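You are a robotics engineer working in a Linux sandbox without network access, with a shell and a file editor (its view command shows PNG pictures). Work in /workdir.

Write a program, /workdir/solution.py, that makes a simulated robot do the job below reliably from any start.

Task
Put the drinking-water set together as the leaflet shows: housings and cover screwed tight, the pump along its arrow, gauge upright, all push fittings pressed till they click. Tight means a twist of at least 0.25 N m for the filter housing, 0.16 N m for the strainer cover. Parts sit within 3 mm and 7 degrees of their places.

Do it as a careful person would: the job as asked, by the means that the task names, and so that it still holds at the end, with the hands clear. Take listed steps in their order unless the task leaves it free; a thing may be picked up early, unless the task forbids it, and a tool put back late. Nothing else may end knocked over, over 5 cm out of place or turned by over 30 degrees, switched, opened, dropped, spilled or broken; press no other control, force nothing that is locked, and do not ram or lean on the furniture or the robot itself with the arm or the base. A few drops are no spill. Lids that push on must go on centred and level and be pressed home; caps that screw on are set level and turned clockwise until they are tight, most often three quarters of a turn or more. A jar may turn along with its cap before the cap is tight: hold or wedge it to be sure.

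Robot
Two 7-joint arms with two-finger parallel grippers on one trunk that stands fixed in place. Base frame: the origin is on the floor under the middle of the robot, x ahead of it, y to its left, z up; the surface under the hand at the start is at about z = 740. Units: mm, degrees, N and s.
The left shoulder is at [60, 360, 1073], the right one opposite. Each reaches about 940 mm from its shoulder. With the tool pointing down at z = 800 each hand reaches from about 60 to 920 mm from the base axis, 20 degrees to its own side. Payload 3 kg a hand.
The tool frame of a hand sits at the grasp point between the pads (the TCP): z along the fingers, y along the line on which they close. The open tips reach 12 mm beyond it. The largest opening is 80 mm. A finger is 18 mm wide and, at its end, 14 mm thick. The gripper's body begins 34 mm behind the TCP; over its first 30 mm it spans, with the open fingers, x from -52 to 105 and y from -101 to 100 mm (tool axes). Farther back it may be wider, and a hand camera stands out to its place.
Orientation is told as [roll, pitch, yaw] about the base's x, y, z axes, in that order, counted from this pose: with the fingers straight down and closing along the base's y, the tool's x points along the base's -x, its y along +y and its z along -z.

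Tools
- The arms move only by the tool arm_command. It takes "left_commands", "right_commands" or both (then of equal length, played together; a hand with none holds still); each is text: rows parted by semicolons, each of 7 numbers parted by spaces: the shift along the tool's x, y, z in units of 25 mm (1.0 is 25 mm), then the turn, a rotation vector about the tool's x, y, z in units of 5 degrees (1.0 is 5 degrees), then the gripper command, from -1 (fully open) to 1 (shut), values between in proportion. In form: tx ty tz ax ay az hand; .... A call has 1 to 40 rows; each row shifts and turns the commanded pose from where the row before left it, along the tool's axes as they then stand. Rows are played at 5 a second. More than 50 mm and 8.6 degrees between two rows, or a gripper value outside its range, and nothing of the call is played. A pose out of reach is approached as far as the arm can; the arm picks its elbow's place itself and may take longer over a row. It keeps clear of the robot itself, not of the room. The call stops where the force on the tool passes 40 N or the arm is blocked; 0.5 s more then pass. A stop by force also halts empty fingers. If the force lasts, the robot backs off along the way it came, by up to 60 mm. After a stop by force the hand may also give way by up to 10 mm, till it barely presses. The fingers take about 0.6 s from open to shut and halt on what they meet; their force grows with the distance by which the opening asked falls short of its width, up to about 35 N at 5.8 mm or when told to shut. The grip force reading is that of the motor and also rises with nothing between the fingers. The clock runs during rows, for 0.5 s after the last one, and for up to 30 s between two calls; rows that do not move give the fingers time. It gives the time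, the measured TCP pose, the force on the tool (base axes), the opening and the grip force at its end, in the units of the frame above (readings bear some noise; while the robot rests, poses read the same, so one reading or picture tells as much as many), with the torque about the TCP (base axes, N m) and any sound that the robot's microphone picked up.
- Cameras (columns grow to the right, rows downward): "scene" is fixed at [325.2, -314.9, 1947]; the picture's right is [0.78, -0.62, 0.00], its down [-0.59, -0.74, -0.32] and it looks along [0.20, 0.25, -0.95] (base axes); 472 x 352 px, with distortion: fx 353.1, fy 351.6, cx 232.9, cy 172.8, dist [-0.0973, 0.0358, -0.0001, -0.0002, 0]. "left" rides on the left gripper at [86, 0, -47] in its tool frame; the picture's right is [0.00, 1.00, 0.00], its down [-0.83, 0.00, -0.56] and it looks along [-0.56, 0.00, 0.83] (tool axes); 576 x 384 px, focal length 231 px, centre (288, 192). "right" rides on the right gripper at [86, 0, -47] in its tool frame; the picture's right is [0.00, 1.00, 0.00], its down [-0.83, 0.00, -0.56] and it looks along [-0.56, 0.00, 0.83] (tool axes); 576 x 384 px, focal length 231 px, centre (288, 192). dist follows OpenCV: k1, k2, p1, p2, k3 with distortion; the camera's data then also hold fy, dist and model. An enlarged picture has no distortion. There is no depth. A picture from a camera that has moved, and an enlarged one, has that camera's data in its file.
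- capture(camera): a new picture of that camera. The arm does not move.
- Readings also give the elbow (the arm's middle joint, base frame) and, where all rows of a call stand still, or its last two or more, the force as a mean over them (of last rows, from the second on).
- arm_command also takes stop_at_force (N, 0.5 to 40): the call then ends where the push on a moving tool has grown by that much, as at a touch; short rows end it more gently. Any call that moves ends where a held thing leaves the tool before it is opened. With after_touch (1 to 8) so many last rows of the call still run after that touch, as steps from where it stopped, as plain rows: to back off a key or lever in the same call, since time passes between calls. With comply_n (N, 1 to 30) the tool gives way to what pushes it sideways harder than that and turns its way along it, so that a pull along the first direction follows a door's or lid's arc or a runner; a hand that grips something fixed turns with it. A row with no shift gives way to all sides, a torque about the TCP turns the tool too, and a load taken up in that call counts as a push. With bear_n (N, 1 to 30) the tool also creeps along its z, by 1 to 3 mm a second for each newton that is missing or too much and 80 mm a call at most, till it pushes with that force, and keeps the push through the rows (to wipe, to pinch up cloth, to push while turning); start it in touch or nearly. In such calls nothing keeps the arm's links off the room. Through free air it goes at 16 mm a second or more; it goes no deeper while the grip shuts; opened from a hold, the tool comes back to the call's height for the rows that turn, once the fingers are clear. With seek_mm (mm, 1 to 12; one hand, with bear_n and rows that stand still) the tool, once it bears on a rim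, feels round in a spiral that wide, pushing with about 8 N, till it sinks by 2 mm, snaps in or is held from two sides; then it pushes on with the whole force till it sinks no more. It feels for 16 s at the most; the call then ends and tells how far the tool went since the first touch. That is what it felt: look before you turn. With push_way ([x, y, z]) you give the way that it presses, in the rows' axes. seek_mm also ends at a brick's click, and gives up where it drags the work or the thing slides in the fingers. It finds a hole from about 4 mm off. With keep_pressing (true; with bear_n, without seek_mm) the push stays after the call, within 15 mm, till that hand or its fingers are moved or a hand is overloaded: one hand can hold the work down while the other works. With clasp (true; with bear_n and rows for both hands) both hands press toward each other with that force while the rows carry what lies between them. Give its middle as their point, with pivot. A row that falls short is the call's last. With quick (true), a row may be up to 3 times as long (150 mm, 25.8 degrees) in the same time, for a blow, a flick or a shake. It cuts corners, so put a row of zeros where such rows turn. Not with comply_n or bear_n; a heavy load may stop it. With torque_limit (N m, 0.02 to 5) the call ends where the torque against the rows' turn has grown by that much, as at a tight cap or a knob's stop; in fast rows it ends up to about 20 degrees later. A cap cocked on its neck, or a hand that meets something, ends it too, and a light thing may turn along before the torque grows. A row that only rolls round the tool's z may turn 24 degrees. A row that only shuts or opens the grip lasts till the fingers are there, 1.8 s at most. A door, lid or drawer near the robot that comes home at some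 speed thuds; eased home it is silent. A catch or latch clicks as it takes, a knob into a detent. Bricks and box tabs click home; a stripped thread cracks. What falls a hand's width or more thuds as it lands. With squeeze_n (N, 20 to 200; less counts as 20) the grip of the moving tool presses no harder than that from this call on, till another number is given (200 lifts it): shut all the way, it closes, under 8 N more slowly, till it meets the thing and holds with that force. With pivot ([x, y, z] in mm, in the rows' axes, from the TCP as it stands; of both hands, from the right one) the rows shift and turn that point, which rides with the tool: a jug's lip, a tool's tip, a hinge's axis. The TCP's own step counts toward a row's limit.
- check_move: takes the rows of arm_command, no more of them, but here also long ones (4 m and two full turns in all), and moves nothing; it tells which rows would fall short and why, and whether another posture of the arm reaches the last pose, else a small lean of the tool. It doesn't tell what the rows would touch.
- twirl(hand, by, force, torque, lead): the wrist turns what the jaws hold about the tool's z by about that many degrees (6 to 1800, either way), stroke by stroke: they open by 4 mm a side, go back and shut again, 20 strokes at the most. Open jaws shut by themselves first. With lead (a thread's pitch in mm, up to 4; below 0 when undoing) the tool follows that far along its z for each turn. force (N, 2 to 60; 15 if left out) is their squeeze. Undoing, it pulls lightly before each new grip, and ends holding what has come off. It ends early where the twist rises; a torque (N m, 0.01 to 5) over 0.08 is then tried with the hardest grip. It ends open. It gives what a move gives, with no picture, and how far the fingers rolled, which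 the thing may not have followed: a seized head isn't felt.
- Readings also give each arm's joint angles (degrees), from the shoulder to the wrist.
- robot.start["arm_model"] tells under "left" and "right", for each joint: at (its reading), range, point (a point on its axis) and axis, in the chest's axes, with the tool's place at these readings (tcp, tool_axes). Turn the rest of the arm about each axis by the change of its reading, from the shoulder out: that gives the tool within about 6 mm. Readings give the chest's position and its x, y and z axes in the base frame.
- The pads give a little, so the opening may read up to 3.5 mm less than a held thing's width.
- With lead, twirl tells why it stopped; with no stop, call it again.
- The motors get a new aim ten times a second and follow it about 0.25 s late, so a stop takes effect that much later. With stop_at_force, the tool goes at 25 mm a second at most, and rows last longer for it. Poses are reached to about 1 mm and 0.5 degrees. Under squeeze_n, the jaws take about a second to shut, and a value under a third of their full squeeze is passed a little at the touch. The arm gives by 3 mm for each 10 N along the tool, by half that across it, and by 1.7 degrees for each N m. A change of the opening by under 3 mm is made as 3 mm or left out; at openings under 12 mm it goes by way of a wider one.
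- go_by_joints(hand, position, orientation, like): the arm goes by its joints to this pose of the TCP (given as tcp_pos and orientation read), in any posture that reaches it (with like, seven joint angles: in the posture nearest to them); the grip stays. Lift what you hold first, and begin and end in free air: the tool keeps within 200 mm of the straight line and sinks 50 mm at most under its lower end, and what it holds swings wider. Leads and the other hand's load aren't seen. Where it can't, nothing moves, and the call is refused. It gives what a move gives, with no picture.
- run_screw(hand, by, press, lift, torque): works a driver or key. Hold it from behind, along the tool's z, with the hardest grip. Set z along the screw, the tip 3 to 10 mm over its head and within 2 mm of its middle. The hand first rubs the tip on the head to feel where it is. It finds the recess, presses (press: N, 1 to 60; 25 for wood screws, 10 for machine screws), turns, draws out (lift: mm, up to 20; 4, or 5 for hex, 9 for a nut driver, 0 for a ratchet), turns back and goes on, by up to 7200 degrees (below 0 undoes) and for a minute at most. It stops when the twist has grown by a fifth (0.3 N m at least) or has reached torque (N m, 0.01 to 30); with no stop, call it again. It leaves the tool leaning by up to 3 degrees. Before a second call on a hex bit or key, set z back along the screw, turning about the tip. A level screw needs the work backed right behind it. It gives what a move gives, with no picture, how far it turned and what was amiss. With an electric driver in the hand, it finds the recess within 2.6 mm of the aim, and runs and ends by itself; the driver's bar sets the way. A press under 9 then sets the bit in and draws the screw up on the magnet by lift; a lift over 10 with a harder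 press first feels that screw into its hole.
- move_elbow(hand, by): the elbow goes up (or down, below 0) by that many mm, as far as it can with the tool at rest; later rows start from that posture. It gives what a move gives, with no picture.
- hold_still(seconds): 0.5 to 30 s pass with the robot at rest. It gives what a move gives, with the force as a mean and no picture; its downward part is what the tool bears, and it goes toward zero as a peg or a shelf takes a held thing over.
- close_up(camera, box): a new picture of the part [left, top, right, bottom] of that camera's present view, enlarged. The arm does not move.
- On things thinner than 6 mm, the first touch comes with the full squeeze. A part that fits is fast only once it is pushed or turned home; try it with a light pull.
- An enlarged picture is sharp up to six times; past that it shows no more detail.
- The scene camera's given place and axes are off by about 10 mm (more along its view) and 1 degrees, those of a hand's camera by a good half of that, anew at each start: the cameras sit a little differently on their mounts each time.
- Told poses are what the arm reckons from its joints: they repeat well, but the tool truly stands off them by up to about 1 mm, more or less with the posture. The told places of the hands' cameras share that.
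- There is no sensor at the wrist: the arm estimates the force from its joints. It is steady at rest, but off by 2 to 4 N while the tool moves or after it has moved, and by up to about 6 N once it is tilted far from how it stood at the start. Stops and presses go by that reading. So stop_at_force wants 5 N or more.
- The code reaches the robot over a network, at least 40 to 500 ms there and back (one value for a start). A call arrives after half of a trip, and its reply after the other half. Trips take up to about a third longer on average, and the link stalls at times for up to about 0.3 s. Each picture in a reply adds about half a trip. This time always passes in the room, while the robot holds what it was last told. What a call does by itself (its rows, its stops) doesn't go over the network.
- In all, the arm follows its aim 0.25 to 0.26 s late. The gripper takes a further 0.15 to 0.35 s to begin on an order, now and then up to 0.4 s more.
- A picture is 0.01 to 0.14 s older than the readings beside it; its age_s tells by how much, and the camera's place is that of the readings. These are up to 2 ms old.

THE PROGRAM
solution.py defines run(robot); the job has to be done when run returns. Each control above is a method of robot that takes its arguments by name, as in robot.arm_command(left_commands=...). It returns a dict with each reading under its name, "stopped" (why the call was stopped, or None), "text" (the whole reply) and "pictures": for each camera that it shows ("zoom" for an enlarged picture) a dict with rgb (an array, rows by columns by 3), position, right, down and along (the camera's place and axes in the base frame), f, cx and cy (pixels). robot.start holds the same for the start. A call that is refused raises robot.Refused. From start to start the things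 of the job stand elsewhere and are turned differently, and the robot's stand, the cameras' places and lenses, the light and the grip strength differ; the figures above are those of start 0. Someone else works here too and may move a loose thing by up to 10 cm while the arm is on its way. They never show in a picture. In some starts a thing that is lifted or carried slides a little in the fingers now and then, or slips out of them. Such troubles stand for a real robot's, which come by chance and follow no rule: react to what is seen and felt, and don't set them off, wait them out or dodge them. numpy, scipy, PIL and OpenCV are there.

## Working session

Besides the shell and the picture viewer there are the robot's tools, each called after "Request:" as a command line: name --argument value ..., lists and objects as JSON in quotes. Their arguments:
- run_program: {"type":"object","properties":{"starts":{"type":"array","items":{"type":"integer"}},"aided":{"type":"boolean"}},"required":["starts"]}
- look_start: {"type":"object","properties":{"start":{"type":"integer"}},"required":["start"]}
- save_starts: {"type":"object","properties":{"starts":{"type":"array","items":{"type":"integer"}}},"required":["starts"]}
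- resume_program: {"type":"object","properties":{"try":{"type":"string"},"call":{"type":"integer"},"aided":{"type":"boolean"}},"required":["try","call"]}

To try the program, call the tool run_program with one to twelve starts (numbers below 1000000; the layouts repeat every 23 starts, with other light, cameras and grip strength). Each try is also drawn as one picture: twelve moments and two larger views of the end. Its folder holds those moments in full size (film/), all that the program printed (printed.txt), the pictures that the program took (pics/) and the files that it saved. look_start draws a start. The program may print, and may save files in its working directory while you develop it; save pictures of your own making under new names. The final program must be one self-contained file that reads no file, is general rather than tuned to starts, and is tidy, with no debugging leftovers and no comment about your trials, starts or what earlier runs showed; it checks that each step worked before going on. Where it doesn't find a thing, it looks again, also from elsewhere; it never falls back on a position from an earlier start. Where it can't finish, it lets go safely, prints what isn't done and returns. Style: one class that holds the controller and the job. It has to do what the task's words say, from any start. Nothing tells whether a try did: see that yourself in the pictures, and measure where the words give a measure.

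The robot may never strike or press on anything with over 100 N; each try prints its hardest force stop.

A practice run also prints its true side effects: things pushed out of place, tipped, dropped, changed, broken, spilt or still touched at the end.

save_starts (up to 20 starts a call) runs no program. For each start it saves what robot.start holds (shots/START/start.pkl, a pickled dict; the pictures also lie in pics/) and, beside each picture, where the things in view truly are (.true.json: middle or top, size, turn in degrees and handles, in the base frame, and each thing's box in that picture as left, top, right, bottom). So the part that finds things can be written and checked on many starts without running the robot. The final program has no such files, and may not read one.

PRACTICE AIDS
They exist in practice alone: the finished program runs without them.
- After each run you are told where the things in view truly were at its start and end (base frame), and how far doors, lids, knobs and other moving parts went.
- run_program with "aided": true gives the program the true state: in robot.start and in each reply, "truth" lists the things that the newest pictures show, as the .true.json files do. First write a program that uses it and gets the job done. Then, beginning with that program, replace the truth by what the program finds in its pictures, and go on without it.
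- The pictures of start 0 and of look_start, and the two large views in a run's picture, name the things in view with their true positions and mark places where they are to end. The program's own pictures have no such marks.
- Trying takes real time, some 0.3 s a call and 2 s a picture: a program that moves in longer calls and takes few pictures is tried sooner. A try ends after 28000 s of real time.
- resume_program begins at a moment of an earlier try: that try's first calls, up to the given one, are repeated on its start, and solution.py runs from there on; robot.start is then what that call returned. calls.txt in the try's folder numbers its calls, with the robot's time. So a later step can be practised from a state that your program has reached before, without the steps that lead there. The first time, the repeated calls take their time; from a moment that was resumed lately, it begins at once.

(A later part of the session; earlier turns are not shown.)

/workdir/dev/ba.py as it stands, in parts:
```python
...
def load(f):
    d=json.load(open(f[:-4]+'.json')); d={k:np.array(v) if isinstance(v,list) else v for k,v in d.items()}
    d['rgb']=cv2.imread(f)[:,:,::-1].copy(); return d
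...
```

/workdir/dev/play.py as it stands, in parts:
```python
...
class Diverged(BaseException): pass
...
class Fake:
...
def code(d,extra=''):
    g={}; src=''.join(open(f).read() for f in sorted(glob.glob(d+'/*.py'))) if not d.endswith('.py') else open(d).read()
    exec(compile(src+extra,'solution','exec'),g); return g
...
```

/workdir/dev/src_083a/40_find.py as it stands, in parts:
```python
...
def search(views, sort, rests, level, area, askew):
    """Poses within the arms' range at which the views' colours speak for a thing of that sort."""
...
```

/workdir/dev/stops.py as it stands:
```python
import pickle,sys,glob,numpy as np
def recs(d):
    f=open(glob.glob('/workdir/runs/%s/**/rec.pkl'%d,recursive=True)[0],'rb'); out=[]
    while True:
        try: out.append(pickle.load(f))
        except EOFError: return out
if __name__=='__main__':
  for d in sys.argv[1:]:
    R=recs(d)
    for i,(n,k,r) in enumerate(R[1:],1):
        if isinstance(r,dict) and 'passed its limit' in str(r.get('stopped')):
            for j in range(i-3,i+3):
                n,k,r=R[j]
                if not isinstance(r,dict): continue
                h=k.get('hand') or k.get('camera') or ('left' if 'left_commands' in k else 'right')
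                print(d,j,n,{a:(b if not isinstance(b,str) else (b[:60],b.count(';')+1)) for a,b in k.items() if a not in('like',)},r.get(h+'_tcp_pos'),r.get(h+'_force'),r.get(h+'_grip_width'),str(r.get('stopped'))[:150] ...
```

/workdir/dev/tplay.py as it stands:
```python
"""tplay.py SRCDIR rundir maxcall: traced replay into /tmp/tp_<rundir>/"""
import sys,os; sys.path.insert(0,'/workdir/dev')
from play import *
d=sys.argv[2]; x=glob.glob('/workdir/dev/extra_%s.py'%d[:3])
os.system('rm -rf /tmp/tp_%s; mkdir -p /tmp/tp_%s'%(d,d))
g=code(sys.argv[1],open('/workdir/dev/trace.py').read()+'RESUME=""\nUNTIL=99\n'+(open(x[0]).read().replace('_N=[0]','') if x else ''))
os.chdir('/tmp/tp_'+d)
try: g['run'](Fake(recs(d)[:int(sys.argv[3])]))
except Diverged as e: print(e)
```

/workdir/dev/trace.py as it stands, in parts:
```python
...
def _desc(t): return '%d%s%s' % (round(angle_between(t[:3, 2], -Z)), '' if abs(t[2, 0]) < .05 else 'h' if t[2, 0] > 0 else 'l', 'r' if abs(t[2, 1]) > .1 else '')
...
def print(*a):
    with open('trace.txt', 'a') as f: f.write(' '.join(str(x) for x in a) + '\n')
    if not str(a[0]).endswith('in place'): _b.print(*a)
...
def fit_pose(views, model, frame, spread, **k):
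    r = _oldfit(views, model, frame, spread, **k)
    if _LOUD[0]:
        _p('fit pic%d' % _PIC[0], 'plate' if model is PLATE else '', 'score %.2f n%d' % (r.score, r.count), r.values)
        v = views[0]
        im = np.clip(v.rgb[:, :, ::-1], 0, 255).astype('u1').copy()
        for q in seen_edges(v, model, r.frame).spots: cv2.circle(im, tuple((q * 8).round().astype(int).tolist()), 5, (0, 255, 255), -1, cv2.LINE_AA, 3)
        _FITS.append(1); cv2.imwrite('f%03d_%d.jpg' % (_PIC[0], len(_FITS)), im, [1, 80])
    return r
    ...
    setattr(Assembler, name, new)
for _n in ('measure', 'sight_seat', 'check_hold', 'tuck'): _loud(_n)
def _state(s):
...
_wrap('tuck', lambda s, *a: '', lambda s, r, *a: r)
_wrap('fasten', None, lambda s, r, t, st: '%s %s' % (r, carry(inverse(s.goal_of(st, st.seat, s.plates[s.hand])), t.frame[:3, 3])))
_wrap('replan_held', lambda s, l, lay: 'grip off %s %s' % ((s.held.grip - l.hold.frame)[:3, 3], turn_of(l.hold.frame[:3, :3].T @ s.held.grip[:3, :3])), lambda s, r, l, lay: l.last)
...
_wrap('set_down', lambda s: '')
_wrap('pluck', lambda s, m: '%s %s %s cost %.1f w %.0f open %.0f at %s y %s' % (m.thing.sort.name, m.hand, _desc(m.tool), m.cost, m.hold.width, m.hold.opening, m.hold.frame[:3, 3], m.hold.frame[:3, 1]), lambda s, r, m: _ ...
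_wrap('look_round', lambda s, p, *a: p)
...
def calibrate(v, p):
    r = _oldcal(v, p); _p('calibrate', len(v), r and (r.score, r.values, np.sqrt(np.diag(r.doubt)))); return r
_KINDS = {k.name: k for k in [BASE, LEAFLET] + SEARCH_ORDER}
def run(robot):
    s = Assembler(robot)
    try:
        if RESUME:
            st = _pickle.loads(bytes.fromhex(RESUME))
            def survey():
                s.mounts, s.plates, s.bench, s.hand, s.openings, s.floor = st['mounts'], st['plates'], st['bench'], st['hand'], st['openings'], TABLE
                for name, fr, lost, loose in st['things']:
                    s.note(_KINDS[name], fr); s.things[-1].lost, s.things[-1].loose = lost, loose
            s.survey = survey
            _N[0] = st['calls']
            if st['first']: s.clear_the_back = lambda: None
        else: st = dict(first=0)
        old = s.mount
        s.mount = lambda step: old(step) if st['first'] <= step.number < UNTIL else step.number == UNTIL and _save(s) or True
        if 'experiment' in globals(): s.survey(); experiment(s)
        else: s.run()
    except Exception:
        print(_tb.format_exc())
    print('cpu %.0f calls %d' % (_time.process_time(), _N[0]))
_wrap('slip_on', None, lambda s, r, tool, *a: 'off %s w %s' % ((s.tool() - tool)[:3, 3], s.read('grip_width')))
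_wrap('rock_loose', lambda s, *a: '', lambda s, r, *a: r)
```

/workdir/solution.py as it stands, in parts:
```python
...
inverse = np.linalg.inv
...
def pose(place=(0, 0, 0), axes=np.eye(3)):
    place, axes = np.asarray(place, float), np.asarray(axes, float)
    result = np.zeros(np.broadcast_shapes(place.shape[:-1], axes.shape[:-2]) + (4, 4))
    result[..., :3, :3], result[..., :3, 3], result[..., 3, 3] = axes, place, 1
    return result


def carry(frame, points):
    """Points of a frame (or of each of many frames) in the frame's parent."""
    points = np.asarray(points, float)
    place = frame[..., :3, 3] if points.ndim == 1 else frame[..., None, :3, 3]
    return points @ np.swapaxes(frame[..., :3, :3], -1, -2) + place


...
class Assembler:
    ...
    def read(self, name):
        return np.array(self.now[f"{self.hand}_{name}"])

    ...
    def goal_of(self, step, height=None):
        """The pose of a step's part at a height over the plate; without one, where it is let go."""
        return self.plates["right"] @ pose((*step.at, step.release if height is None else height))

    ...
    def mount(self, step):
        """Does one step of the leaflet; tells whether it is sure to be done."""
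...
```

```bash
cd /workdir; cp -r src dev/src_083; python3 - <<'EOF'
import re
s=open('/workdir/dev/trace.py').read()
s=s.replace("'score %.2f n%d' % (r.score, r.count)","'score %.2f' % r.score")
s=s.replace("'sight_seat'","'seat_error'")
s=s.replace("carry(inverse(s.goal_of(st, st.seat, s.plates[s.hand])), t.frame[:3, 3])","carry(inverse(s.plates[s.hand] @ pose((*st.at, st.seat))), t.frame[:3, 3])")
s=s.replace("'%s %s %s cost %.1f w %.0f open %.0f at %s y %s' % (m.thing.sort.name, m.hand, _desc(m.tool), m.cost,","'%s %s %s w %.0f open %.0f at %s y %s' % (m.thing.sort.name, m.hand, _desc(m.tool),")
s=s.replace("r and (r.score, r.values, np.sqrt(np.diag(r.doubt)))","r and r.mount[:3, 3]")
s=s.replace("""    except Exception:
        print(_tb.format_exc())""","""    except Exception:
        print(_tb.format_exc())
    finally:
        globals()['S'] = s""")
open('/workdir/dev/trace.py','w').write(s)
open('/workdir/dev/tplay.py','w').write('''"""tplay.py rundir [maxcall] [SRC]: traced replay into /tmp/tp_<rundir>/ (default source: the run's own)"""
import sys,os,pickle; sys.path.insert(0,'/workdir/dev')
from play import *
class Lazy:
    def __init__(s,d,n): s.f=open('/workdir/runs/%s/rec.pkl'%d,'rb'); s.k=-1; s.n=n
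    def __len__(s): return s.n
    def __getitem__(s,i):
        while s.k<i:
            try: s.cur=pickle.load(s.f)
            except EOFError: raise Diverged('end')
            s.k+=1
        return s.cur
def tplay(d,n=99999,src=None,extra=''):
    own=open('/workdir/runs/%s/solution.py'%d).read().split('# ---- dev: record all calls')[0]
    if src: own=''.join(open(f).read() for f in sorted(glob.glob(src+'/*.py')))+''.join(own.partition('# ---- dev: injected')[1:])
    a,m,b=own.partition('# ---- dev: injected')
    os.system('rm -rf /tmp/tp_%s; mkdir -p /tmp/tp_%s'%(d,d))
    text=a+open('/workdir/dev/trace.py').read()+'RESUME=""\\nUNTIL=99\\n'+m+b.replace('_N=[0]','')+extra
    open('/tmp/tp_%s/code.py'%d,'w').write(text)
    g={}; exec(compile(text,'/tmp/tp_%s/code.py'%d,'exec'),g)
    os.chdir('/tmp/tp_'+d)
    try: g['run'](Fake(Lazy(d,n+1)))
    except Diverged as e: print(e)
    return g
if __name__=='__main__': tplay(sys.argv[1],*([int(sys.argv[2])]+sys.argv[3:] if sys.argv[2:] else []))
''')
EOF
export OMP_NUM_THREADS=1; python3 dev/tplay.py 083_start184 > /tmp/t1.txt 2>&1 & python3 dev/tplay.py 083_start192 > /tmp/t2.txt 2>&1; wait; tail -3 /tmp/t1.txt /tmp/t2.txt; grep -v "fit pic" /tmp/tp_083_start184/trace.txt | tail -42 | cut -c1-230
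```

```text
    strainer mesh [582.6 462.6 740.7] ax[ -0.  -0. 100.] yaw6
    filter housing [509.5 179.3 768.9] ax[-82. -57.  -0.] yaw37
    filter housing [ 871.4 -329.8  767.8] ax[ 96. -28.  -0.] yaw164
    filter housing [ 814.2 -259.9  767.5] ax[ -0. 100.   1.] yaw91
    strainer cover [552.8 -29.9 760.3] ax[-88.  48.   0.] yaw146
> mount t=63 c=32 0 seal ring
  > bring t=63 c=32 seal ring left 15h>15h mode 3 cost 3.7 last True from [701.1 309.5 747.4] ax[ -0.   0. 100.] yaw-21 to [ 712.1 -137.8  779.6] ax[  0.   0. 100.] yaw-30
      . arm_command {'squeeze_n': 200} c=42 t=108.9 tcp [700.8 309.4 755.3] F [ 1.2  1.5 -0.8] w 34.3 heard None rolled None STOP None
    < take True [701.3 309.  747.7] ax[ -0.   0. 100.] yaw-21 w 34.3
      < lower True off [-0.3 -0.1 -2.5] F [1.7 0.7 0.4]
Traceback (most recent call last):
  File "/tmp/tp_083_start184/code.py", line 2318, in run
    else: s.run()
          ~~~~~^^
  File "/tmp/tp_083_start184/code.py", line 2190, in run
    if self.mount(step):
       ~~~~~~~~~~^^^^^^
  File "/tmp/tp_083_start184/code.py", line 2316, in <lambda>
    s.mount = lambda step: old(step) if st['first'] <= step.number < UNTIL else step.number == UNTIL and _save(s) or True
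                           ~~~^^^^^^
  File "/tmp/tp_083_start184/code.py", line 2228, in new
    try: r = old(s, *a, **k)
             ~~~^^^^^^^^^^^^
  File "/tmp/tp_083_start184/code.py", line 2166, in mount
    thing = self.fetch(step)
  File "/tmp/tp_083_start184/code.py", line 2140, in fetch
    return move.thing if self.carry_out(move) else None
                         ~~~~~~~~~~~~~~^^^^^^
  File "/tmp/tp_083_start184/code.py", line 2092, in carry_out
    return move.act(move)
           ~~~~~~~~^^^^^^
  File "/tmp/tp_083_start184/code.py", line 2228, in new
    try: r = old(s, *a, **k)
             ~~~^^^^^^^^^^^^
  File "/tmp/tp_083_start184/code.py", line 1912, in bring
    short = put(target @ self.held.grip, hover, feel=misses > 0)
  File "/tmp/tp_083_start184/code.py", line 2230, in new
    if after: _p('<', name, after(s, r, *a, **k))
                            ~~~~~^^^^^^^^^^^^^^^
TypeError: <lambda>() got an unexpected keyword argument 'feel'

cpu 38 calls 51tail: option used in invalid context -- 3
```

```bash
grep -v "fit pic" /tmp/tp_083_start192/trace.txt | tail -n +46 | cut -c1-230
```

```text
    . arm_command {'squeeze_n': 200} c=43 t=98.4 tcp [871.9 -93.2 772. ] F [-0.2 -0.6  3. ] w 55.4 heard None rolled None STOP None
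  < take True [867.9 -64.8 760.7] ax[ 36. -93.  -0.] yaw114 w 55.4
  REFUSED go_by_joints it found no way there; nothing moved
  . arm_command {} c=47 t=102.6 tcp [850.3 -52.  882.8] F [-0.1 -1.7  0.6] w 0.0 heard thud rolled None STOP the held thing left the tool; the commanded pose
the strainer cover has slipped out
> seek t=113 c=51 strainer cover
looking for the strainer cover
  > look_round t=113 c=51 [535.1 204.9 740. ]
  match strainer cover 0.75 0.31 True [859.1  -0.6 760. ] ax[-97. -25.  -0.] yaw15
  > look_round t=127 c=57 [859.1  -0.6 760. ]
  match strainer cover 0.88 0.33 True [849.    2.3 760.1] ax[  -2. -100.    0.] yaw-90
< seek False [849.    2.3 760.1] ax[  -2. -100.    0.] yaw-90
> bring t=139 c=62 strainer cover right 30h>0 mode 43 cost 13.6 last False from [849.    2.3 760.1] ax[  -2. -100.    0.] yaw-90 to [536.  205.8 760. ] ax[50. 87.  0.] yaw60
    . arm_command {'squeeze_n': 200} c=74 t=167.1 tcp [839.4 -25.9 772.5] F [-1.6 -1.5  2.4] w 55.4 heard None rolled None STOP None
  < take True [846.1   1.9 760.6] ax[  -2. -100.    0.] yaw-93 w 55.4
  REFUSED go_by_joints it found no way there; nothing moved
  < lower True off [1.1 1.1 0.9] F [-2.4 -3.2  4.2]
< bring False
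> mount t=190 c=88 0 seal ring
  > bring t=190 c=88 seal ring left 15h>15h mode 11 cost 22.1 last False from [680.  264.5 748.4] ax[  0.   0. 100.] yaw10 to [530. -10. 740.] ax[ -0.  -0. 100.] yaw45
      . arm_command {'squeeze_n': 200} c=101 t=215.0 tcp [679.8 263.5 762.7] F [ 0.7  0.7 -0.5] w 34.2 heard None rolled None STOP None
    < take True [681.1 264.3 747.1] ax[  0.   0. 100.] yaw10 w 34.2
      . arm_command {'stop_at_force': 7} c=110 t=227.9 tcp [528.9 -13.1 754.4] F [ 0.1 -1.   0.6] w 34.2 heard None rolled None STOP the force on the tool changed by as much as was 
    < lower True off [ 0.3 -0.8  0. ] F [ 0.1 -1.   0.6]
  < bring False
  > bring t=231 c=113 seal ring right 0>0 mode 29 cost 8.7 last True from [530. -10. 740.] ax[ -0.  -0. 100.] yaw45 to [ 761.4 -238.4  779.9] ax[  0.   0. 100.] yaw45
      . arm_command {'squeeze_n': 200} c=128 t=252.5 tcp [530.2 -12.7 753.6] F [ 0.2 -0.1 -0.3] w 35.6 heard None rolled None STOP None
    < take True [530.3 -12.7 740. ] ax[ -0.   0. 100.] yaw45 w 35.6
    . go_by_joints {} c=131 t=256.4 tcp [529.8 -11.7 847.9] F [ 0.  -1.1  1.8] w 35.3 heard thud rolled None STOP the held thing left the tool; the commanded pose
the arm was stopped: stopped (right hand): the held thing left the tool; the commanded pose is now the measured one
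  > seek t=258 c=133 seal ring
looking for the seal ring
    > look_round t=258 c=133 [529.7 -11.8 740. ]
    match seal ring 0.66 0.49 True [526.7  -8.9 744. ] ax[  0.   0. 100.] yaw21
    match seal ring 0.89 0.86 True [527.   -8.5 740. ] ax[  0.   0. 100.] yaw10
  < seek False [527.   -8.5 740. ] ax[  0.   0. 100.] yaw10
  > bring t=265 c=139 seal ring right 0>0 mode 29 cost 7.6 last True from [527.   -8.5 740. ] ax[  0.   0. 100.] yaw10 to [ 761.4 -238.4  779.9] ax[  0.   0. 100.] yaw45
      . arm_command {'stop_at_force': 9} c=148 t=277.6 tcp [527.3  -9.1 757.1] F [-0.6 -1.4  1.4] w 71.6 heard None rolled None STOP the force on the tool changed by as much as was 
      . arm_command {'squeeze_n': 200} c=153 t=281.8 tcp [522.2  -0.9 756.4] F [ 2.6 -2.5  3.6] w 36.7 heard None rolled None STOP the force on the tool passed its limit at 54 N (
    < take True [526.6  -8.7 740. ] ax[ -0.   0. 100.] yaw10 w 35.6
the seal ring has slipped out
  > seek t=290 c=160 seal ring
looking for the seal ring
    > look_round t=290 c=160 [ 761.  -240.3  740. ]
    match seal ring 0.45 0.71 True [510.8  54.  748.1] ax[ -0.   0. 100.] yaw-10
    match seal ring 0.49 0.69 True [502.5  64.  740.2] ax[ -0.   0. 100.] yaw10
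    > look_round t=300 c=166 [502.5  64.  740.2]
    match seal ring 0.58 0.52 True [507.4  59.2 743.9] ax[  0.   0. 100.] yaw25
    match seal ring 0.83 0.80 True [507.7  59.3 740. ] ax[ -0.   0. 100.] yaw17
  < seek False [507.7  59.3 740. ] ax[ -0.   0. 100.] yaw17
  > bring t=307 c=170 seal ring right 0>0 mode 29 cost 7.6 last True from [507.7  59.3 740. ] ax[ -0.   0. 100.] yaw17 to [ 761.4 -238.4  779.9] ax[  0.   0. 100.] yaw45
      . arm_command {'squeeze_n': 200} c=183 t=323.2 tcp [508.   59.6 754.1] F [-0.8 -1.6  1.5] w 36.4 heard None rolled None STOP None
    < take True [507.6  59.3 740. ] ax[ -0.   0. 100.] yaw17 w 36.4
      < lower True off [-0.3 -0.7 -3.8] F [-0.7 -0.9  0.7]
Traceback (most recent call last):
  File "/tmp/tp_083_start192/code.py", line 2318, in run
    else: s.run()
          ~~~~~^^
  File "/tmp/tp_083_start192/code.py", line 2190, in run
    if self.mount(step):
       ~~~~~~~~~~^^^^^^
  File "/tmp/tp_083_start192/code.py", line 2316, in <lambda>
    s.mount = lambda step: old(step) if st['first'] <= step.number < UNTIL else step.number == UNTIL and _save(s) or True
                           ~~~^^^^^^
  File "/tmp/tp_083_start192/code.py", line 2228, in new
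    try: r = old(s, *a, **k)
             ~~~^^^^^^^^^^^^
  File "/tmp/tp_083_start192/code.py", line 2166, in mount
    thing = self.fetch(step)
  File "/tmp/tp_083_start192/code.py", line 2140, in fetch
    return move.thing if self.carry_out(move) else None
                         ~~~~~~~~~~~~~~^^^^^^
  File "/tmp/tp_083_start192/code.py", line 2092, in carry_out
    return move.act(move)
           ~~~~~~~~^^^^^^
  File "/tmp/tp_083_start192/code.py", line 2228, in new
    try: r = old(s, *a, **k)
             ~~~^^^^^^^^^^^^
  File "/tmp/tp_083_start192/code.py", line 1912, in bring
    short = put(target @ self.held.grip, hover, feel=misses > 0)
  File "/tmp/tp_083_start192/code.py", line 2230, in new
    if after: _p('<', name, after(s, r, *a, **k))
                            ~~~~~^^^^^^^^^^^^^^^
TypeError: <lambda>() got an unexpected keyword argument 'feel'

cpu 71 calls 194
```

```bash
cd /workdir; sed -i "s/_wrap('slip_on', None, lambda s, r, tool, \*a:/_wrap('slip_on', None, lambda s, r, tool, *a, **k:/" dev/trace.py
cat > dev/tall.sh <<'EOF'
#!/bin/bash
# tall.sh RUN : traced replays of all starts of a run
export OMP_NUM_THREADS=1; cd /workdir; ls runs | grep "^$1" | xargs -P 2 -I{} sh -c 'python3 dev/tplay.py {} > /dev/null 2>&1; cp /tmp/tp_{}/trace.txt runs/{}/replay.txt'
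EOF
chmod +x dev/tall.sh; export OMP_NUM_THREADS=1; python3 dev/tplay.py 083_start184 > /tmp/t1.txt 2>&1 & python3 dev/tplay.py 083_start192 > /tmp/t2.txt 2>&1; wait; grep -v "fit pic" /tmp/tp_083_start184/trace.txt | tail -22 | cut -c1-230; echo; grep -v "fit pic" /tmp/tp_083_start192/trace.txt | tail -n +100 | cut -c1-230
```

```text
  > bring t=554 c=265 filter housing right 1>0 mode 33 cost 9.6 last False from [ 814.2 -259.9  767.5] ax[ -0. 100.   1.] yaw91 to [565.5 183.8 767.5] ax[-87.  50.   0.] yaw150
      . arm_command {'squeeze_n': 200} c=277 t=579.6 tcp [ 815.  -209.8  769.1] F [0.2 1.  1.4] w 54.3 heard None rolled None STOP None
    < take True [ 815.7 -261.1  769.6] ax[ -1. 100.  -1.] yaw-86 w 54.3
      . arm_command {'stop_at_force': 7} c=285 t=595.8 tcp [521.7 210.5 769.2] F [-1.2  1.   1.1] w 54.3 heard None rolled None STOP the force on the tool changed by as much as was 
    < lower True off [0.2 1.  1.7] F [-1.2  1.   1.1]
  < bring False
  > bring t=602 c=289 filter housing right 48h>42l mode 29 cost 2.2 last True from [565.5 183.8 767.5] ax[-87.  50.   0.] yaw150 to [712.1 -49.8 778.6] ax[  0.   0. 100.] yaw120
      . arm_command {'squeeze_n': 200} c=303 t=624.6 tcp [489.4 226.5 769. ] F [0.5 1.9 0.8] w 55.4 heard None rolled None STOP None
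    < take True [563.2 182.2 768.8] ax[-86.  51.   0.] yaw148 w 55.4
    . arm_command {} c=305 t=629.0 tcp [ 489.3  225.6 1004.3] F [ 0.6 -0.5 -1.5] w 37.7 heard thud, thud rolled None STOP the held thing left the tool; the commanded pose
the arm was stopped: stopped in row 8 (right hand): the held thing left the tool; the commanded pose is now the measured one
  > seek t=631 c=306 filter housing
looking for the filter housing
    > look_round t=631 c=306 [563.4 182.  740. ]
    match filter housing None
    match filter housing 0.87 0.46 True [286.8 382.4 768.7] ax[ 79. -61.   0.] yaw-39
    > look_round t=677 c=328 [286.8 382.4 768.7]
      REFUSED go_by_joints it found no way there; nothing moved
      REFUSED go_by_joints it found no way there; nothing moved
stopped: there is no way for the arm
not done: filter housing, filter housing, strainer mesh, strainer cover, pump, link pipe, link pipe, blue hose tail, green hose tail, gauge
cpu 69 calls 340

    < slip_on off [ 0.5  0.2 -3.2] w 55.8
  < bring True
    > tuck t=341 c=197 
      hanging 0.46 high at -25
    < tuck True
  < fasten True [-0.6  1.3  0.1]
< mount True
seal ring: in place
> mount t=341 c=198 1 seal ring
  > bring t=341 c=198 seal ring left 30h>30h mode 5 cost 5.0 last True from [768.7 279.1 748.2] ax[  0.   0. 100.] yaw4 to [761.7 -62.4 779.7] ax[  0.   0. 100.] yaw-30
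    < take False [769.  279.  746.6] ax[  0.   0. 100.] yaw4 w 72.0
  < bring False
  > bring t=349 c=202 seal ring left 15h>15h mode 3 cost 5.0 last True from [857.7 293.7 747.9] ax[  0.   0. 100.] yaw0 to [761.7 -62.4 779.7] ax[  0.   0. 100.] yaw-30
    < take False [858.2 293.2 746.6] ax[  0.   0. 100.] yaw0 w 72.0
  < bring False
  > bring t=354 c=206 seal ring left 15h>15h mode 11 cost 9.4 last True from [769.  279.  746.6] ax[  0.   0. 100.] yaw4 to [761.7 -62.4 779.7] ax[  0.   0. 100.] yaw-30
      . arm_command {'squeeze_n': 200} c=216 t=364.4 tcp [768.7 278.8 761.5] F [ 0.  -1.7  0.4] w 35.6 heard None rolled None STOP None
    < take True [769.1 278.7 746.2] ax[  0.   0. 100.] yaw4 w 35.6
    > replan_held t=370 c=221 grip off [-5.3 -0.5 -0.5] [-0.2  3.3  0.2]
    < replan_held True
        . arm_command {'stop_at_force': 7} c=227 t=376.3 tcp [757.  -59.2 810.9] F [-1.3 -1.5  1.4] w 35.3 heard None rolled None STOP the held thing left the tool; the commanded pose
      < lower True off [-0.6  0.2 -2.5] F [-1.3 -2.7  1.1]
    < slip_on off [ 0.9 -0.1 -0.6] w 50.0
  < bring True
    > tuck t=385 c=233 
      hanging 0.66 high at -30
      . arm_command {'stop_at_force': 9} c=243 t=400.1 tcp [760.6 -60.9 800.4] F [ 0.3 -0.9  0.5] w 46.8 heard None rolled None STOP the force on the tool changed by as much as was 
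      . arm_command {'bear_n': 16} c=244 t=403.3 tcp [762.6 -62.3 780.8] F [-1.7 -4.6 15.4] w 46.4 heard None rolled None STOP None
      hanging 0.48 high at 63
    < tuck True
  < fasten True [ 0.2  1.  -1.5]
< mount True
seal ring: in place
> mount t=407 c=248 2 seal ring
  > bring t=407 c=248 seal ring left 30h>30h mode 19 cost 16.7 last True from [858.2 293.2 746.6] ax[  0.   0. 100.] yaw0 to [ 761.6 -150.4  779.8] ax[  0.   0. 100.] yaw-15
      . arm_command {'squeeze_n': 200} c=262 t=426.9 tcp [857.2 293.7 763.3] F [-0.1 -1.6 -0.7] w 35.6 heard None rolled None STOP None
    < take True [857.8 293.2 746.1] ax[  0.   0. 100.] yaw0 w 35.6
    . go_by_joints {} c=265 t=430.3 tcp [854.6 152.5 853.8] F [ -3.8 -28.1  -3. ] w 35.3 heard thud rolled None STOP the held thing left the tool; the commanded pose
the arm was stopped: stopped (left hand): the held thing left the tool; the commanded pose is now the measured one
  > seek t=432 c=267 seal ring
looking for the seal ring
    > look_round t=432 c=267 [855.5 156.5 740. ]
    match seal ring 0.22 0.31 False [846.  228.4 746.2] ax[  0.  -0. 100.] yaw0
    match seal ring 0.80 0.76 True [845. 230. 740.] ax[ -0.  -0. 100.] yaw14
  < seek False [845. 230. 740.] ax[ -0.  -0. 100.] yaw14
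  > bring t=440 c=273 seal ring left 30h>30h mode 19 cost 15.1 last True from [845. 230. 740.] ax[ -0.  -0. 100.] yaw14 to [ 761.6 -150.4  779.8] ax[  0.   0. 100.] yaw-15
      . arm_command {'squeeze_n': 200} c=285 t=455.6 tcp [845.9 231.2 757. ] F [-0.2  0.2  3.6] w 36.4 heard None rolled None STOP None
    < take True [845.2 230.7 740. ] ax[ -0.   0. 100.] yaw14 w 36.0
    REFUSED go_by_joints it found no way there; nothing moved
    . arm_command {} c=289 t=463.0 tcp [829.2  83.9 859.1] F [ 0.  -1.7  2.1] w 35.6 heard None rolled None STOP the held thing left the tool; the commanded pose
the seal ring has slipped out
  > seek t=473 c=295 seal ring
looking for the seal ring
    > look_round t=473 c=295 [ 761.1 -150.5  740. ]
    match seal ring 0.46 0.29 False [911.3  65.8 748.3] ax[  0.  -0. 100.] yaw-4
    match seal ring 0.51 0.31 False [917.3  72.4 740. ] ax[ -0.   0. 100.] yaw10
    > look_round t=488 c=303 [917.3  72.4 740. ]
    match seal ring 0.48 0.31 False [914.1  63.4 745.8] ax[ -0.  -0. 100.] yaw21
    match seal ring 0.29 0.30 False [913.7  63.7 741.2] ax[ -0.  -0. 100.] yaw-10
    match seal ring 0.49 0.32 True [914.2  63.2 744.9] ax[ -0.  -0. 100.] yaw21
    match seal ring 0.34 0.35 True [914.1  63.4 742.8] ax[ -0.  -0. 100.] yaw12
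    match seal ring 0.81 0.57 True [914.1  62.8 750.1] ax[-35.  -2.  94.] yaw-174
    match seal ring None
    match seal ring None
  < seek False [914.1  62.8 750.1] ax[-35.  -2.  94.] yaw-174
  > seek t=526 c=325 seal ring
looking for the seal ring
    > look_round t=526 c=325 [914.1  62.8 740. ]
    match seal ring 0.50 0.30 False [910.7  61.1 748.4] ax[  0.   0. 100.] yaw33
    match seal ring 0.32 0.29 False [914.   62.7 740.5] ax[ -0.   0. 100.] yaw6
    match seal ring 0.64 0.37 True [910.8  64.  747.5] ax[ -0.   0. 100.] yaw-4
    match seal ring 0.59 0.37 True [913.5  64.  742.3] ax[ -0.  -0. 100.] yaw-6
    match seal ring 0.90 0.60 True [913.9  63.7 750.1] ax[-35.  -3.  94.] yaw-173
    match seal ring None
    match seal ring None
  < seek False [913.9  63.7 750.1] ax[-35.  -3.  94.] yaw-173
stopped: there is no way to fetch the seal ring
not done: seal ring, white cartridge, black cartridge, orange cartridge, filter housing, filter housing, filter housing, strainer mesh, strainer cover, pump, link pipe, link pipe, blue hose tail, green hose tail, gauge
cpu 145 calls 347
```

```bash
cd /workdir; (dev/tall.sh 083 > /dev/null 2>&1 &); cat > dev/slips.py <<'EOF'
import glob,re,collections,sys
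N=collections.Counter(); S=collections.Counter(); per=[]
for f in sorted(glob.glob('/workdir/runs/*/trace.txt')+glob.glob('/workdir/runs/*/replay.txt')):
    r=int(f.split('/')[-2][:3]); t=open(f).read()
    if r<int(sys.argv[1]) or 'DROPPED' in t or 'calibrate' not in t: continue
    cur=None; n=0; sl=[]
    for l in t.split('\n'):
        m=re.search(r'> bring t=\d+ c=\d+ (.*?) (left|right) (\S+) mode (\d+)',l)
        if m: cur=m.group(1); how=m.group(3); mode=int(m.group(4)); held=False
        m=re.search(r"squeeze_n.* t=([\d.]+) tcp \[(.*?)\].* w ([\d.]+)",l)
        if m: t0=float(m.group(1)); z0=float(m.group(2).split()[2]); w=m.group(3)
        if '< take True' in l:
            if cur=='seal ring': cur+=' '+('low' if (mode%21)<8 else 'high')
            N[cur]+=1; held=True; n+=1
        if cur and held and ('held thing left' in l or 'slipped out' in l):
            m=re.search(r" t=([\d.]+) tcp \[(.*?)\]",l)
            S[cur]+=1; held=False; sl.append('%s#%d(w%s %s)'%(cur.replace('seal ','').replace('filter ','').replace('strainer ',''),n,w,m and '%.1fs %dmm'%(float(m.group(1))-t0,float(m.group(2).split()[2])-z0)))
        if '< lower' in l: held=False
    if sl: print(f.split('/')[-2],n,' '.join(sl))
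    per.append(len(sl))
print(collections.Counter(per))
for k in N: print(k,N[k],S[k],'%.1f%%'%(100*S[k]/N[k]))
EOF
python3 dev/slips.py 62
```

```text
063_start41 4 white cartridge#4(w34.0 4.2s 93mm)
063_start44 15 white cartridge#5(w33.9 3.4s 96mm)
070_start47 22 ring low#2(w36.2 6.5s 63mm) housing#10(w54.9 6.1s 155mm) cover#13(w39.0 2.7s 112mm) cover#14(w39.8 3.1s 154mm)
070_start67 23 green hose tail#21(w16.6 3.6s 194mm)
070_start68 6 ring low#6(w36.3 4.5s 95mm)
075_start91 22 mesh#13(w22.8 3.3s 75mm)
076_start102 25 cover#14(w39.7 5.1s 99mm) pump#16(w17.0 2.8s 97mm)
076_start105 20 housing#11(w54.3 3.2s 135mm)
076_start106 23 ring high#3(w33.7 None) white cartridge#5(w33.9 2.5s 95mm) mesh#13(w22.9 2.8s 75mm)
076_start107 25 housing#1(w57.4 3.3s 72mm) ring high#5(w35.9 None)
076_start109 20 cover#11(w38.4 5.0s 133mm)
076_start111 24 ring high#2(w27.4 None) mesh#13(w22.4 2.8s 94mm) gauge#24(w37.0 7.9s 94mm)
078_start119 21 housing#7(w54.6 2.9s 114mm)
078_start133 19 housing#8(w55.3 3.8s 116mm)
078_start137 22 cover#2(w38.6 8.5s 114mm) mesh#15(w22.3 4.5s 39mm) mesh#16(w22.0 5.3s 19mm)
079_start127 19 ring high#4(w36.0 13.8s 45mm)
080_start175 20 cover#12(w38.9 3.3s 114mm)
080_start176 22 pump#14(w73.8 2.5s 22mm)
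Counter({0: 42, 1: 12, 3: 3, 2: 2, 4: 1})
blue hose tail 86 0 0.0%
strainer mesh 62 5 8.1%
seal ring high 60 4 6.7%
seal ring low 128 2 1.6%
pump 61 2 3.3%
white cartridge 57 3 5.3%
filter housing 226 5 2.2%
black cartridge 56 0 0.0%
orange cartridge 55 0 0.0%
strainer cover 76 6 7.9%
link pipe 117 0 0.0%
green hose tail 58 1 1.7%
gauge 48 1 2.1%
```

```bash
cd /workdir; cat > dev/calls.py <<'EOF'
"""calls.py run a b"""
import sys,pickle,numpy as np
f=open('/workdir/runs/%s/rec.pkl'%sys.argv[1],'rb'); pickle.load(f)
for i in range(1,int(sys.argv[3])+1):
    try: n,k,r=pickle.load(f)
    except EOFError: break
    if i<int(sys.argv[2]): continue
    h=k.get('hand') or k.get('camera') or ('left' if 'left_commands' in k else 'right')
    a={a[:5]:(np.round(b).astype(int).tolist() if isinstance(b,list) else b if not isinstance(b,str) else (b.split(';')[0][:52],b.count(';')+1)) for a,b in k.items() if a not in('hand','camera')}
    print(i,n[:5],h[0],a,*([r] if isinstance(r,str) else ['->',r.get(h+'_tcp_pos'),r.get(h+'_force'),r.get(h+'_grip_width'),r.get(h+'_joint angles') if len(sys.argv)>4 else '',r.get('heard') or '',str(r.get('stopped') or '')[:150]]))
EOF
python3 dev/calls.py 083_start184 326 341 j
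```

```text
326 captu l {} -> None None None None  
327 go_by l {'posit': [681, -37, 983], 'orien': [0, 4, -130], 'like': [26, 39, 11, 75, -12, 67, -91]} -> [681.5, -38.2, 982.7] [-0.8, 1.2, -0.1] 79.6 [24.7, 39.7, 12.5, 74.2, -13.2, 66.9, -90.4]  
328 captu l {} -> None None None None  
329 go_by l {'posit': [313, 382, 958], 'orien': [0, 14, 0], 'like': [-8, -36, 4, 168, 2, 62, -6]} -> [313.4, 381.5, 958.0] [0.3, 0.1, -0.2] 79.6 [-7.7, -36.4, 3.8, 168.4, 1.3, 62.0, -5.6]  
330 captu l {} -> None None None None  
331 go_by l {'posit': [380, 520, 1080], 'orien': [0, 0, 0], 'like': [-25, -35, -1, 150, -1, 64, -26]} -> [380.6, 519.9, 1079.9] [-1.5, -1.6, -1.0] 79.6 [-25.4, -34.5, -1.0, 150.3, -0.6, 64.3, -25.9]  
332 go_by r {'posit': [587, -128, 1078], 'orien': [-6, 9, 105], 'like': [20, 3, 6, 116, -12, 58, -73]} -> [588.0, -126.9, 1077.7] [0.3, 0.0, 0.5] 80.1 [14.8, 2.8, 11.9, 115.3, -12.7, 58.6, -73.1]  
333 go_by r {'posit': [264, 369, 958], 'orien': [0, 14, -150], 'like': [66, 40, 13, 81, -24, 52, -121]} it found no way there; nothing moved
334 arm_c r {'right': ('-0.9473 -0.1407 -0.0144 0.1238 -0.0260 -0.8674 -1.00', 24)} -> [286.9, 354.9, 967.3] [-0.3, 2.0, 0.7] 80.1 [34.1, 55.1, 60.8, 79.5, -62.6, 69.0, -102.9]  
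335 go_by r {'posit': [480, -250, 1080], 'orien': [0, 0, 0], 'like': [12, -20, 2, 139, 1, 61, 14]} -> [479.6, -250.0, 1080.0] [0.2, 1.3, 0.1] 80.1 [11.0, -20.2, 3.5, 138.8, 1.3, 61.1, 13.6]  
336 go_by r {'posit': [264, 369, 958], 'orien': [0, 14, -150], 'like': [66, 40, 13, 81, -24, 52, -121]} it found no way there; nothing moved
337 arm_c r {'right': ('-0.2364 0.6043 -0.0147 0.1048 -0.0572 -1.1843 -1.000', 36)} -> [290.5, 349.7, 969.6] [0.2, -0.2, 0.1] 80.1 [39.1, 47.6, 49.3, 81.1, -51.1, 63.4, -102.8]  
338 arm_c r {'right': ('0.0336 -0.0027 -0.1388 0.0000 0.0000 0.0000 -1.0000', 7), 'stop_': 20} -> [289.5, 349.4, 994.1] [-1.2, -0.6, 0.1] 80.1 [38.9, 46.0, 50.2, 80.1, -49.6, 65.5, -103.8]  
339 go_by r {'posit': [571, -124, 1052], 'orien': [-2, 20, 108], 'like': [7, 6, 25, 115, -25, 65, -65]} -> [571.3, -122.7, 1052.3] [0.2, 1.4, -0.3] 80.1 [6.6, 6.0, 24.8, 114.9, -25.0, 65.1, -64.7]  
340 go_by r {'posit': [380, -520, 1080], 'orien': [0, 0, 0], 'like': [-25, -35, -1, 150, -1, 64, -26]} -> [380.7, -519.3, 1080.0] [-0.8, 0.7, 1.4] 80.1 [-25.3, -34.6, -1.0, 150.4, -0.6, 64.1, -25.9]  
```

```bash
cd /workdir; cat dev/mc.py; cat dev/lib.py | head -40; cat dev/an.py; ls runs/083*/replay.txt; ls dev/found | head -30
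```

```text
"""mc.py mode seed0 seed1 : random drops (d) or moves (m) of the next part, planned offline from saved states"""
import sys,os; os.environ['OMP_NUM_THREADS']=os.environ['OPENBLAS_NUM_THREADS']='1'
sys.path.insert(0,'/workdir/dev')
args=sys.argv[1:]; sys.argv=sys.argv[:1]
from sim import *
FS=sorted(glob.glob('/workdir/dev/states/*.pkl'))
def case(mode,seed):
    r=np.random.default_rng(seed)
    while True:
        f=FS[r.integers(len(FS))]; st=pickle.load(open(f,'rb'))
        s=S(Record(start={})); s.mounts,s.plates,s.bench,s.floor,s.hand=st['mounts'],st['plates'],st['bench'],TABLE,st['hand']
        for name,fr,lost,loose in st['things']:
            s.note(K[name],fr); s.things[-1].lost,s.things[-1].loose=lost,loose
        n=sum(1 for t in s.things if not t.loose)-4
        if not 0<n<len(STEPS) or os.environ.get("ONLY","") not in STEPS[n].sort.name: continue
        step=STEPS[n]; ths=[t for t in s.things if t.sort is step.sort and t.loose and not t.lost]
        if not ths: continue
        th=ths[r.integers(len(ths))]
        for t in ths:
            if t is not th: t.loose=False
        maps=height_maps(s.others(th)); mid=carry(th.frame,th.sort.shape.middle)
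        for _ in range(30):
            if mode=='d':
                a=r.uniform(0,1)*(r.uniform()<.6); p=(mid*(1-a)+a*s.goal_of(step)[:3,3])[:2]+r.normal(0,50,2)
                rests=[x for x in th.sort.rests if abs(x[2,2])<.9] or th.sort.rests
                if r.uniform()<.2: rests=th.sort.rests
                fr=resting(th.sort.shape,turn(r.uniform(0,360)*Z)@rests[r.integers(len(rests))]@turn(r.uniform(0,360)*Z*(th.sort is GAUGE)),p,TABLE)
            else:
                a=r.uniform(0,6.28); p=mid[:2]+r.uniform(30,100)*np.array([np.cos(a),np.sin(a)])
                fr=resting(th.sort.shape,turn(r.uniform(-25,25)*Z)@th.frame[:3,:3],p,TABLE)
            pts=carry(fr,np.vstack([outline(th.sort.shape,1e4*ax)[0] for ax in (X,Y)]))
            if headroom(maps[:1] if mode=='d' else maps[2:3],pts+2*Z)[0]>0 and shoulder_distance(p)<(900 if mode=='d' else 960):
                th.frame=fr; th.sort=FALLEN_GAUGE if th.sort is GAUGE and fr[2,2]<.95 else th.sort; return s,th,step,os.path.basename(f)
if __name__=='__main__':
    seeds=range(int(args[1]),int(args[2])) if args[1]!='=' else map(int,args[2:])
    for seed in seeds:
        s,th,step,f=case(args[0],seed); t0=time.time(); m=carry(th.frame,th.sort.shape.middle); ax=th.frame[:3,2]
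        try: s.mount(step); ok='ok'
        except RuntimeError: ok='FAIL'
        print(seed,ok,nm(th.sort),m[:2].round(),'rel',(m-s.plates['right'][:3,3])[:2].round(),'r%.0f'%shoulder_distance(m[:2]),'ax',(ax*100).round(),'%.0fs'%(time.time()-t0),s.out,flush=True)
import glob,json,os,sys,time,pickle
_src=''.join(open(f).read() for f in sorted(glob.glob('/workdir/src/*.py')))
open('/tmp/_built.py','w').write(_src)
exec(compile(_src,'/tmp/_built.py','exec'))
np.set_printoptions(precision=2,suppress=True,linewidth=200)
def load(f):
    d=json.load(open(f[:-4]+'.json')); d={k:np.array(v) if isinstance(v,list) else v for k,v in d.items()}
    d['rgb']=cv2.imread(f)[:,:,::-1].copy(); return d
def overlay(view,items,scale=1,gain=1.0):
    im=cv2.resize(np.clip(view.rgb[:,:,::-1]*gain,0,255).astype('u1'),None,fx=scale,fy=scale,interpolation=cv2.INTER_CUBIC)
    for m,fr in items:
        e=seen_edges(view,m,fr)
        for s in e.spots: cv2.circle(im,tuple((((s+.5)*scale-.5)*8).round().astype(int).tolist()),6,(0,255,255),-1,cv2.LINE_AA,3)
    return im
def mont(ims,cols,out='/tmp/m.png',scale=1.0):
    ims=[cv2.imread(i) if isinstance(i,str) else i for i in ims]
    h,w=ims[0].shape[:2]
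    ims=[cv2.resize(i,(int(w*scale),int(h*scale)),interpolation=cv2.INTER_AREA if scale<1 else cv2.INTER_CUBIC) for i in ims]
    while len(ims)%cols: ims.append(ims[0]*0)
    cv2.imwrite(out,np.vstack([np.hstack(ims[i:i+cols]) for i in range(0,len(ims),cols)]))
def fit_dims(views,build,dims,frame,spread,viewspread=(.5,.5,.5,.1,.1,.1),spans=(4,3,2,1.5,1.2,1),sd=1.5,contrast=12,mountspread=None,fixed=()):
    """dev: fit dimensions, pose, per-view errors"""
    names=[k for k in dims if k not in fixed]; dims=dict(dims); d0=dict(dims); n=len(names)
    groups={}
    gi=[groups.setdefault(tuple(v.told[:3,3].round(-1)),len(groups)) for v in views]
    G=len(groups); x=np.zeros(n+12+6*G)
    sp=np.r_[[sd]*n,np.maximum(spread,1e-3),mountspread or [1e-3]*6,list(viewspread)*G]
    base=[v.camera.copy() for v in views]
    def cam(x,i): return base[i]@nudge(x[n+6:n+12])@nudge(x[n+12+6*gi[i]:n+18+6*gi[i]])
    def fr(x): return shifted(pose(frame[:3,3],turn(x[n+3:n+6])@frame[:3,:3]),x[n:n+3])
    def mk(x): return build(Record(**{**d0,**{k:d0[k]+x[j] for j,k in enumerate(names)}}))
    for span in spans:
        m=mk(x); ms=[]
        for j in range(n):
            y=x.copy(); y[j]+=1e-4; ms.append(mk(y))
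        R=[];Pl=[];W=[];F=[]
        for i,v in enumerate(views):
            v.camera=cam(x,i); f=fr(x); e=seen_edges(v,m,f)
            if len(e.points)<4: continue
            J=np.zeros((len(e.points),len(x))); eye=carry(inverse(f),v.camera[:3,3])
"""an.py RUN [start..]: anomalies in the traces"""
import sys,glob,re
for d in sorted(glob.glob('/workdir/runs/%s_start*'%sys.argv[1])):
    if len(sys.argv)>2 and d.split('start')[-1] not in sys.argv[2:]: continue
    print('=====',d); L=open(d+'/trace.txt').read().split('\n'); step=''
    for i,l in enumerate(L):
        s=l.strip(); show=False
        if s.startswith('> mount'): step=' '.join(s.split()[4:6])
        if 'STOP' in s and not re.search('STOP (None|the force on the tool changed|the twist at the wrist rose)',s): show=True; s=re.sub(r' heard None| rolled None','',s)
        if re.match(r'(< (take|lower|fasten|mount|screw|press|tuck) (False|None)|> (seek|shove|pluck|replan|look_round|set_down)|< seek|REFUSED|Trace|  File|\w*Error)',s): show=True
        if s and not re.match(r'[<>.]|fit |match |calib|.*: in place',s) and not l.startswith('    '): show=True
        if 'heard' in s and not re.search('heard (None|snap )',s): show=True
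        if show: print('%4d [%s] %s'%(i+1,step,s[:190]))
1.pkl
10.pkl
100.pkl
101.pkl
102.pkl
103.pkl
104.pkl
105.pkl
106.pkl
107.pkl
108.pkl
109.pkl
11.pkl
110.pkl
111.pkl
112.pkl
113.pkl
114.pkl
115.pkl
116.pkl
117.pkl
118.pkl
119.pkl
12.pkl
120.pkl
121.pkl
122.pkl
123.pkl
124.pkl
125.pklls: cannot access 'runs/083*/replay.txt': No such file or directory
```

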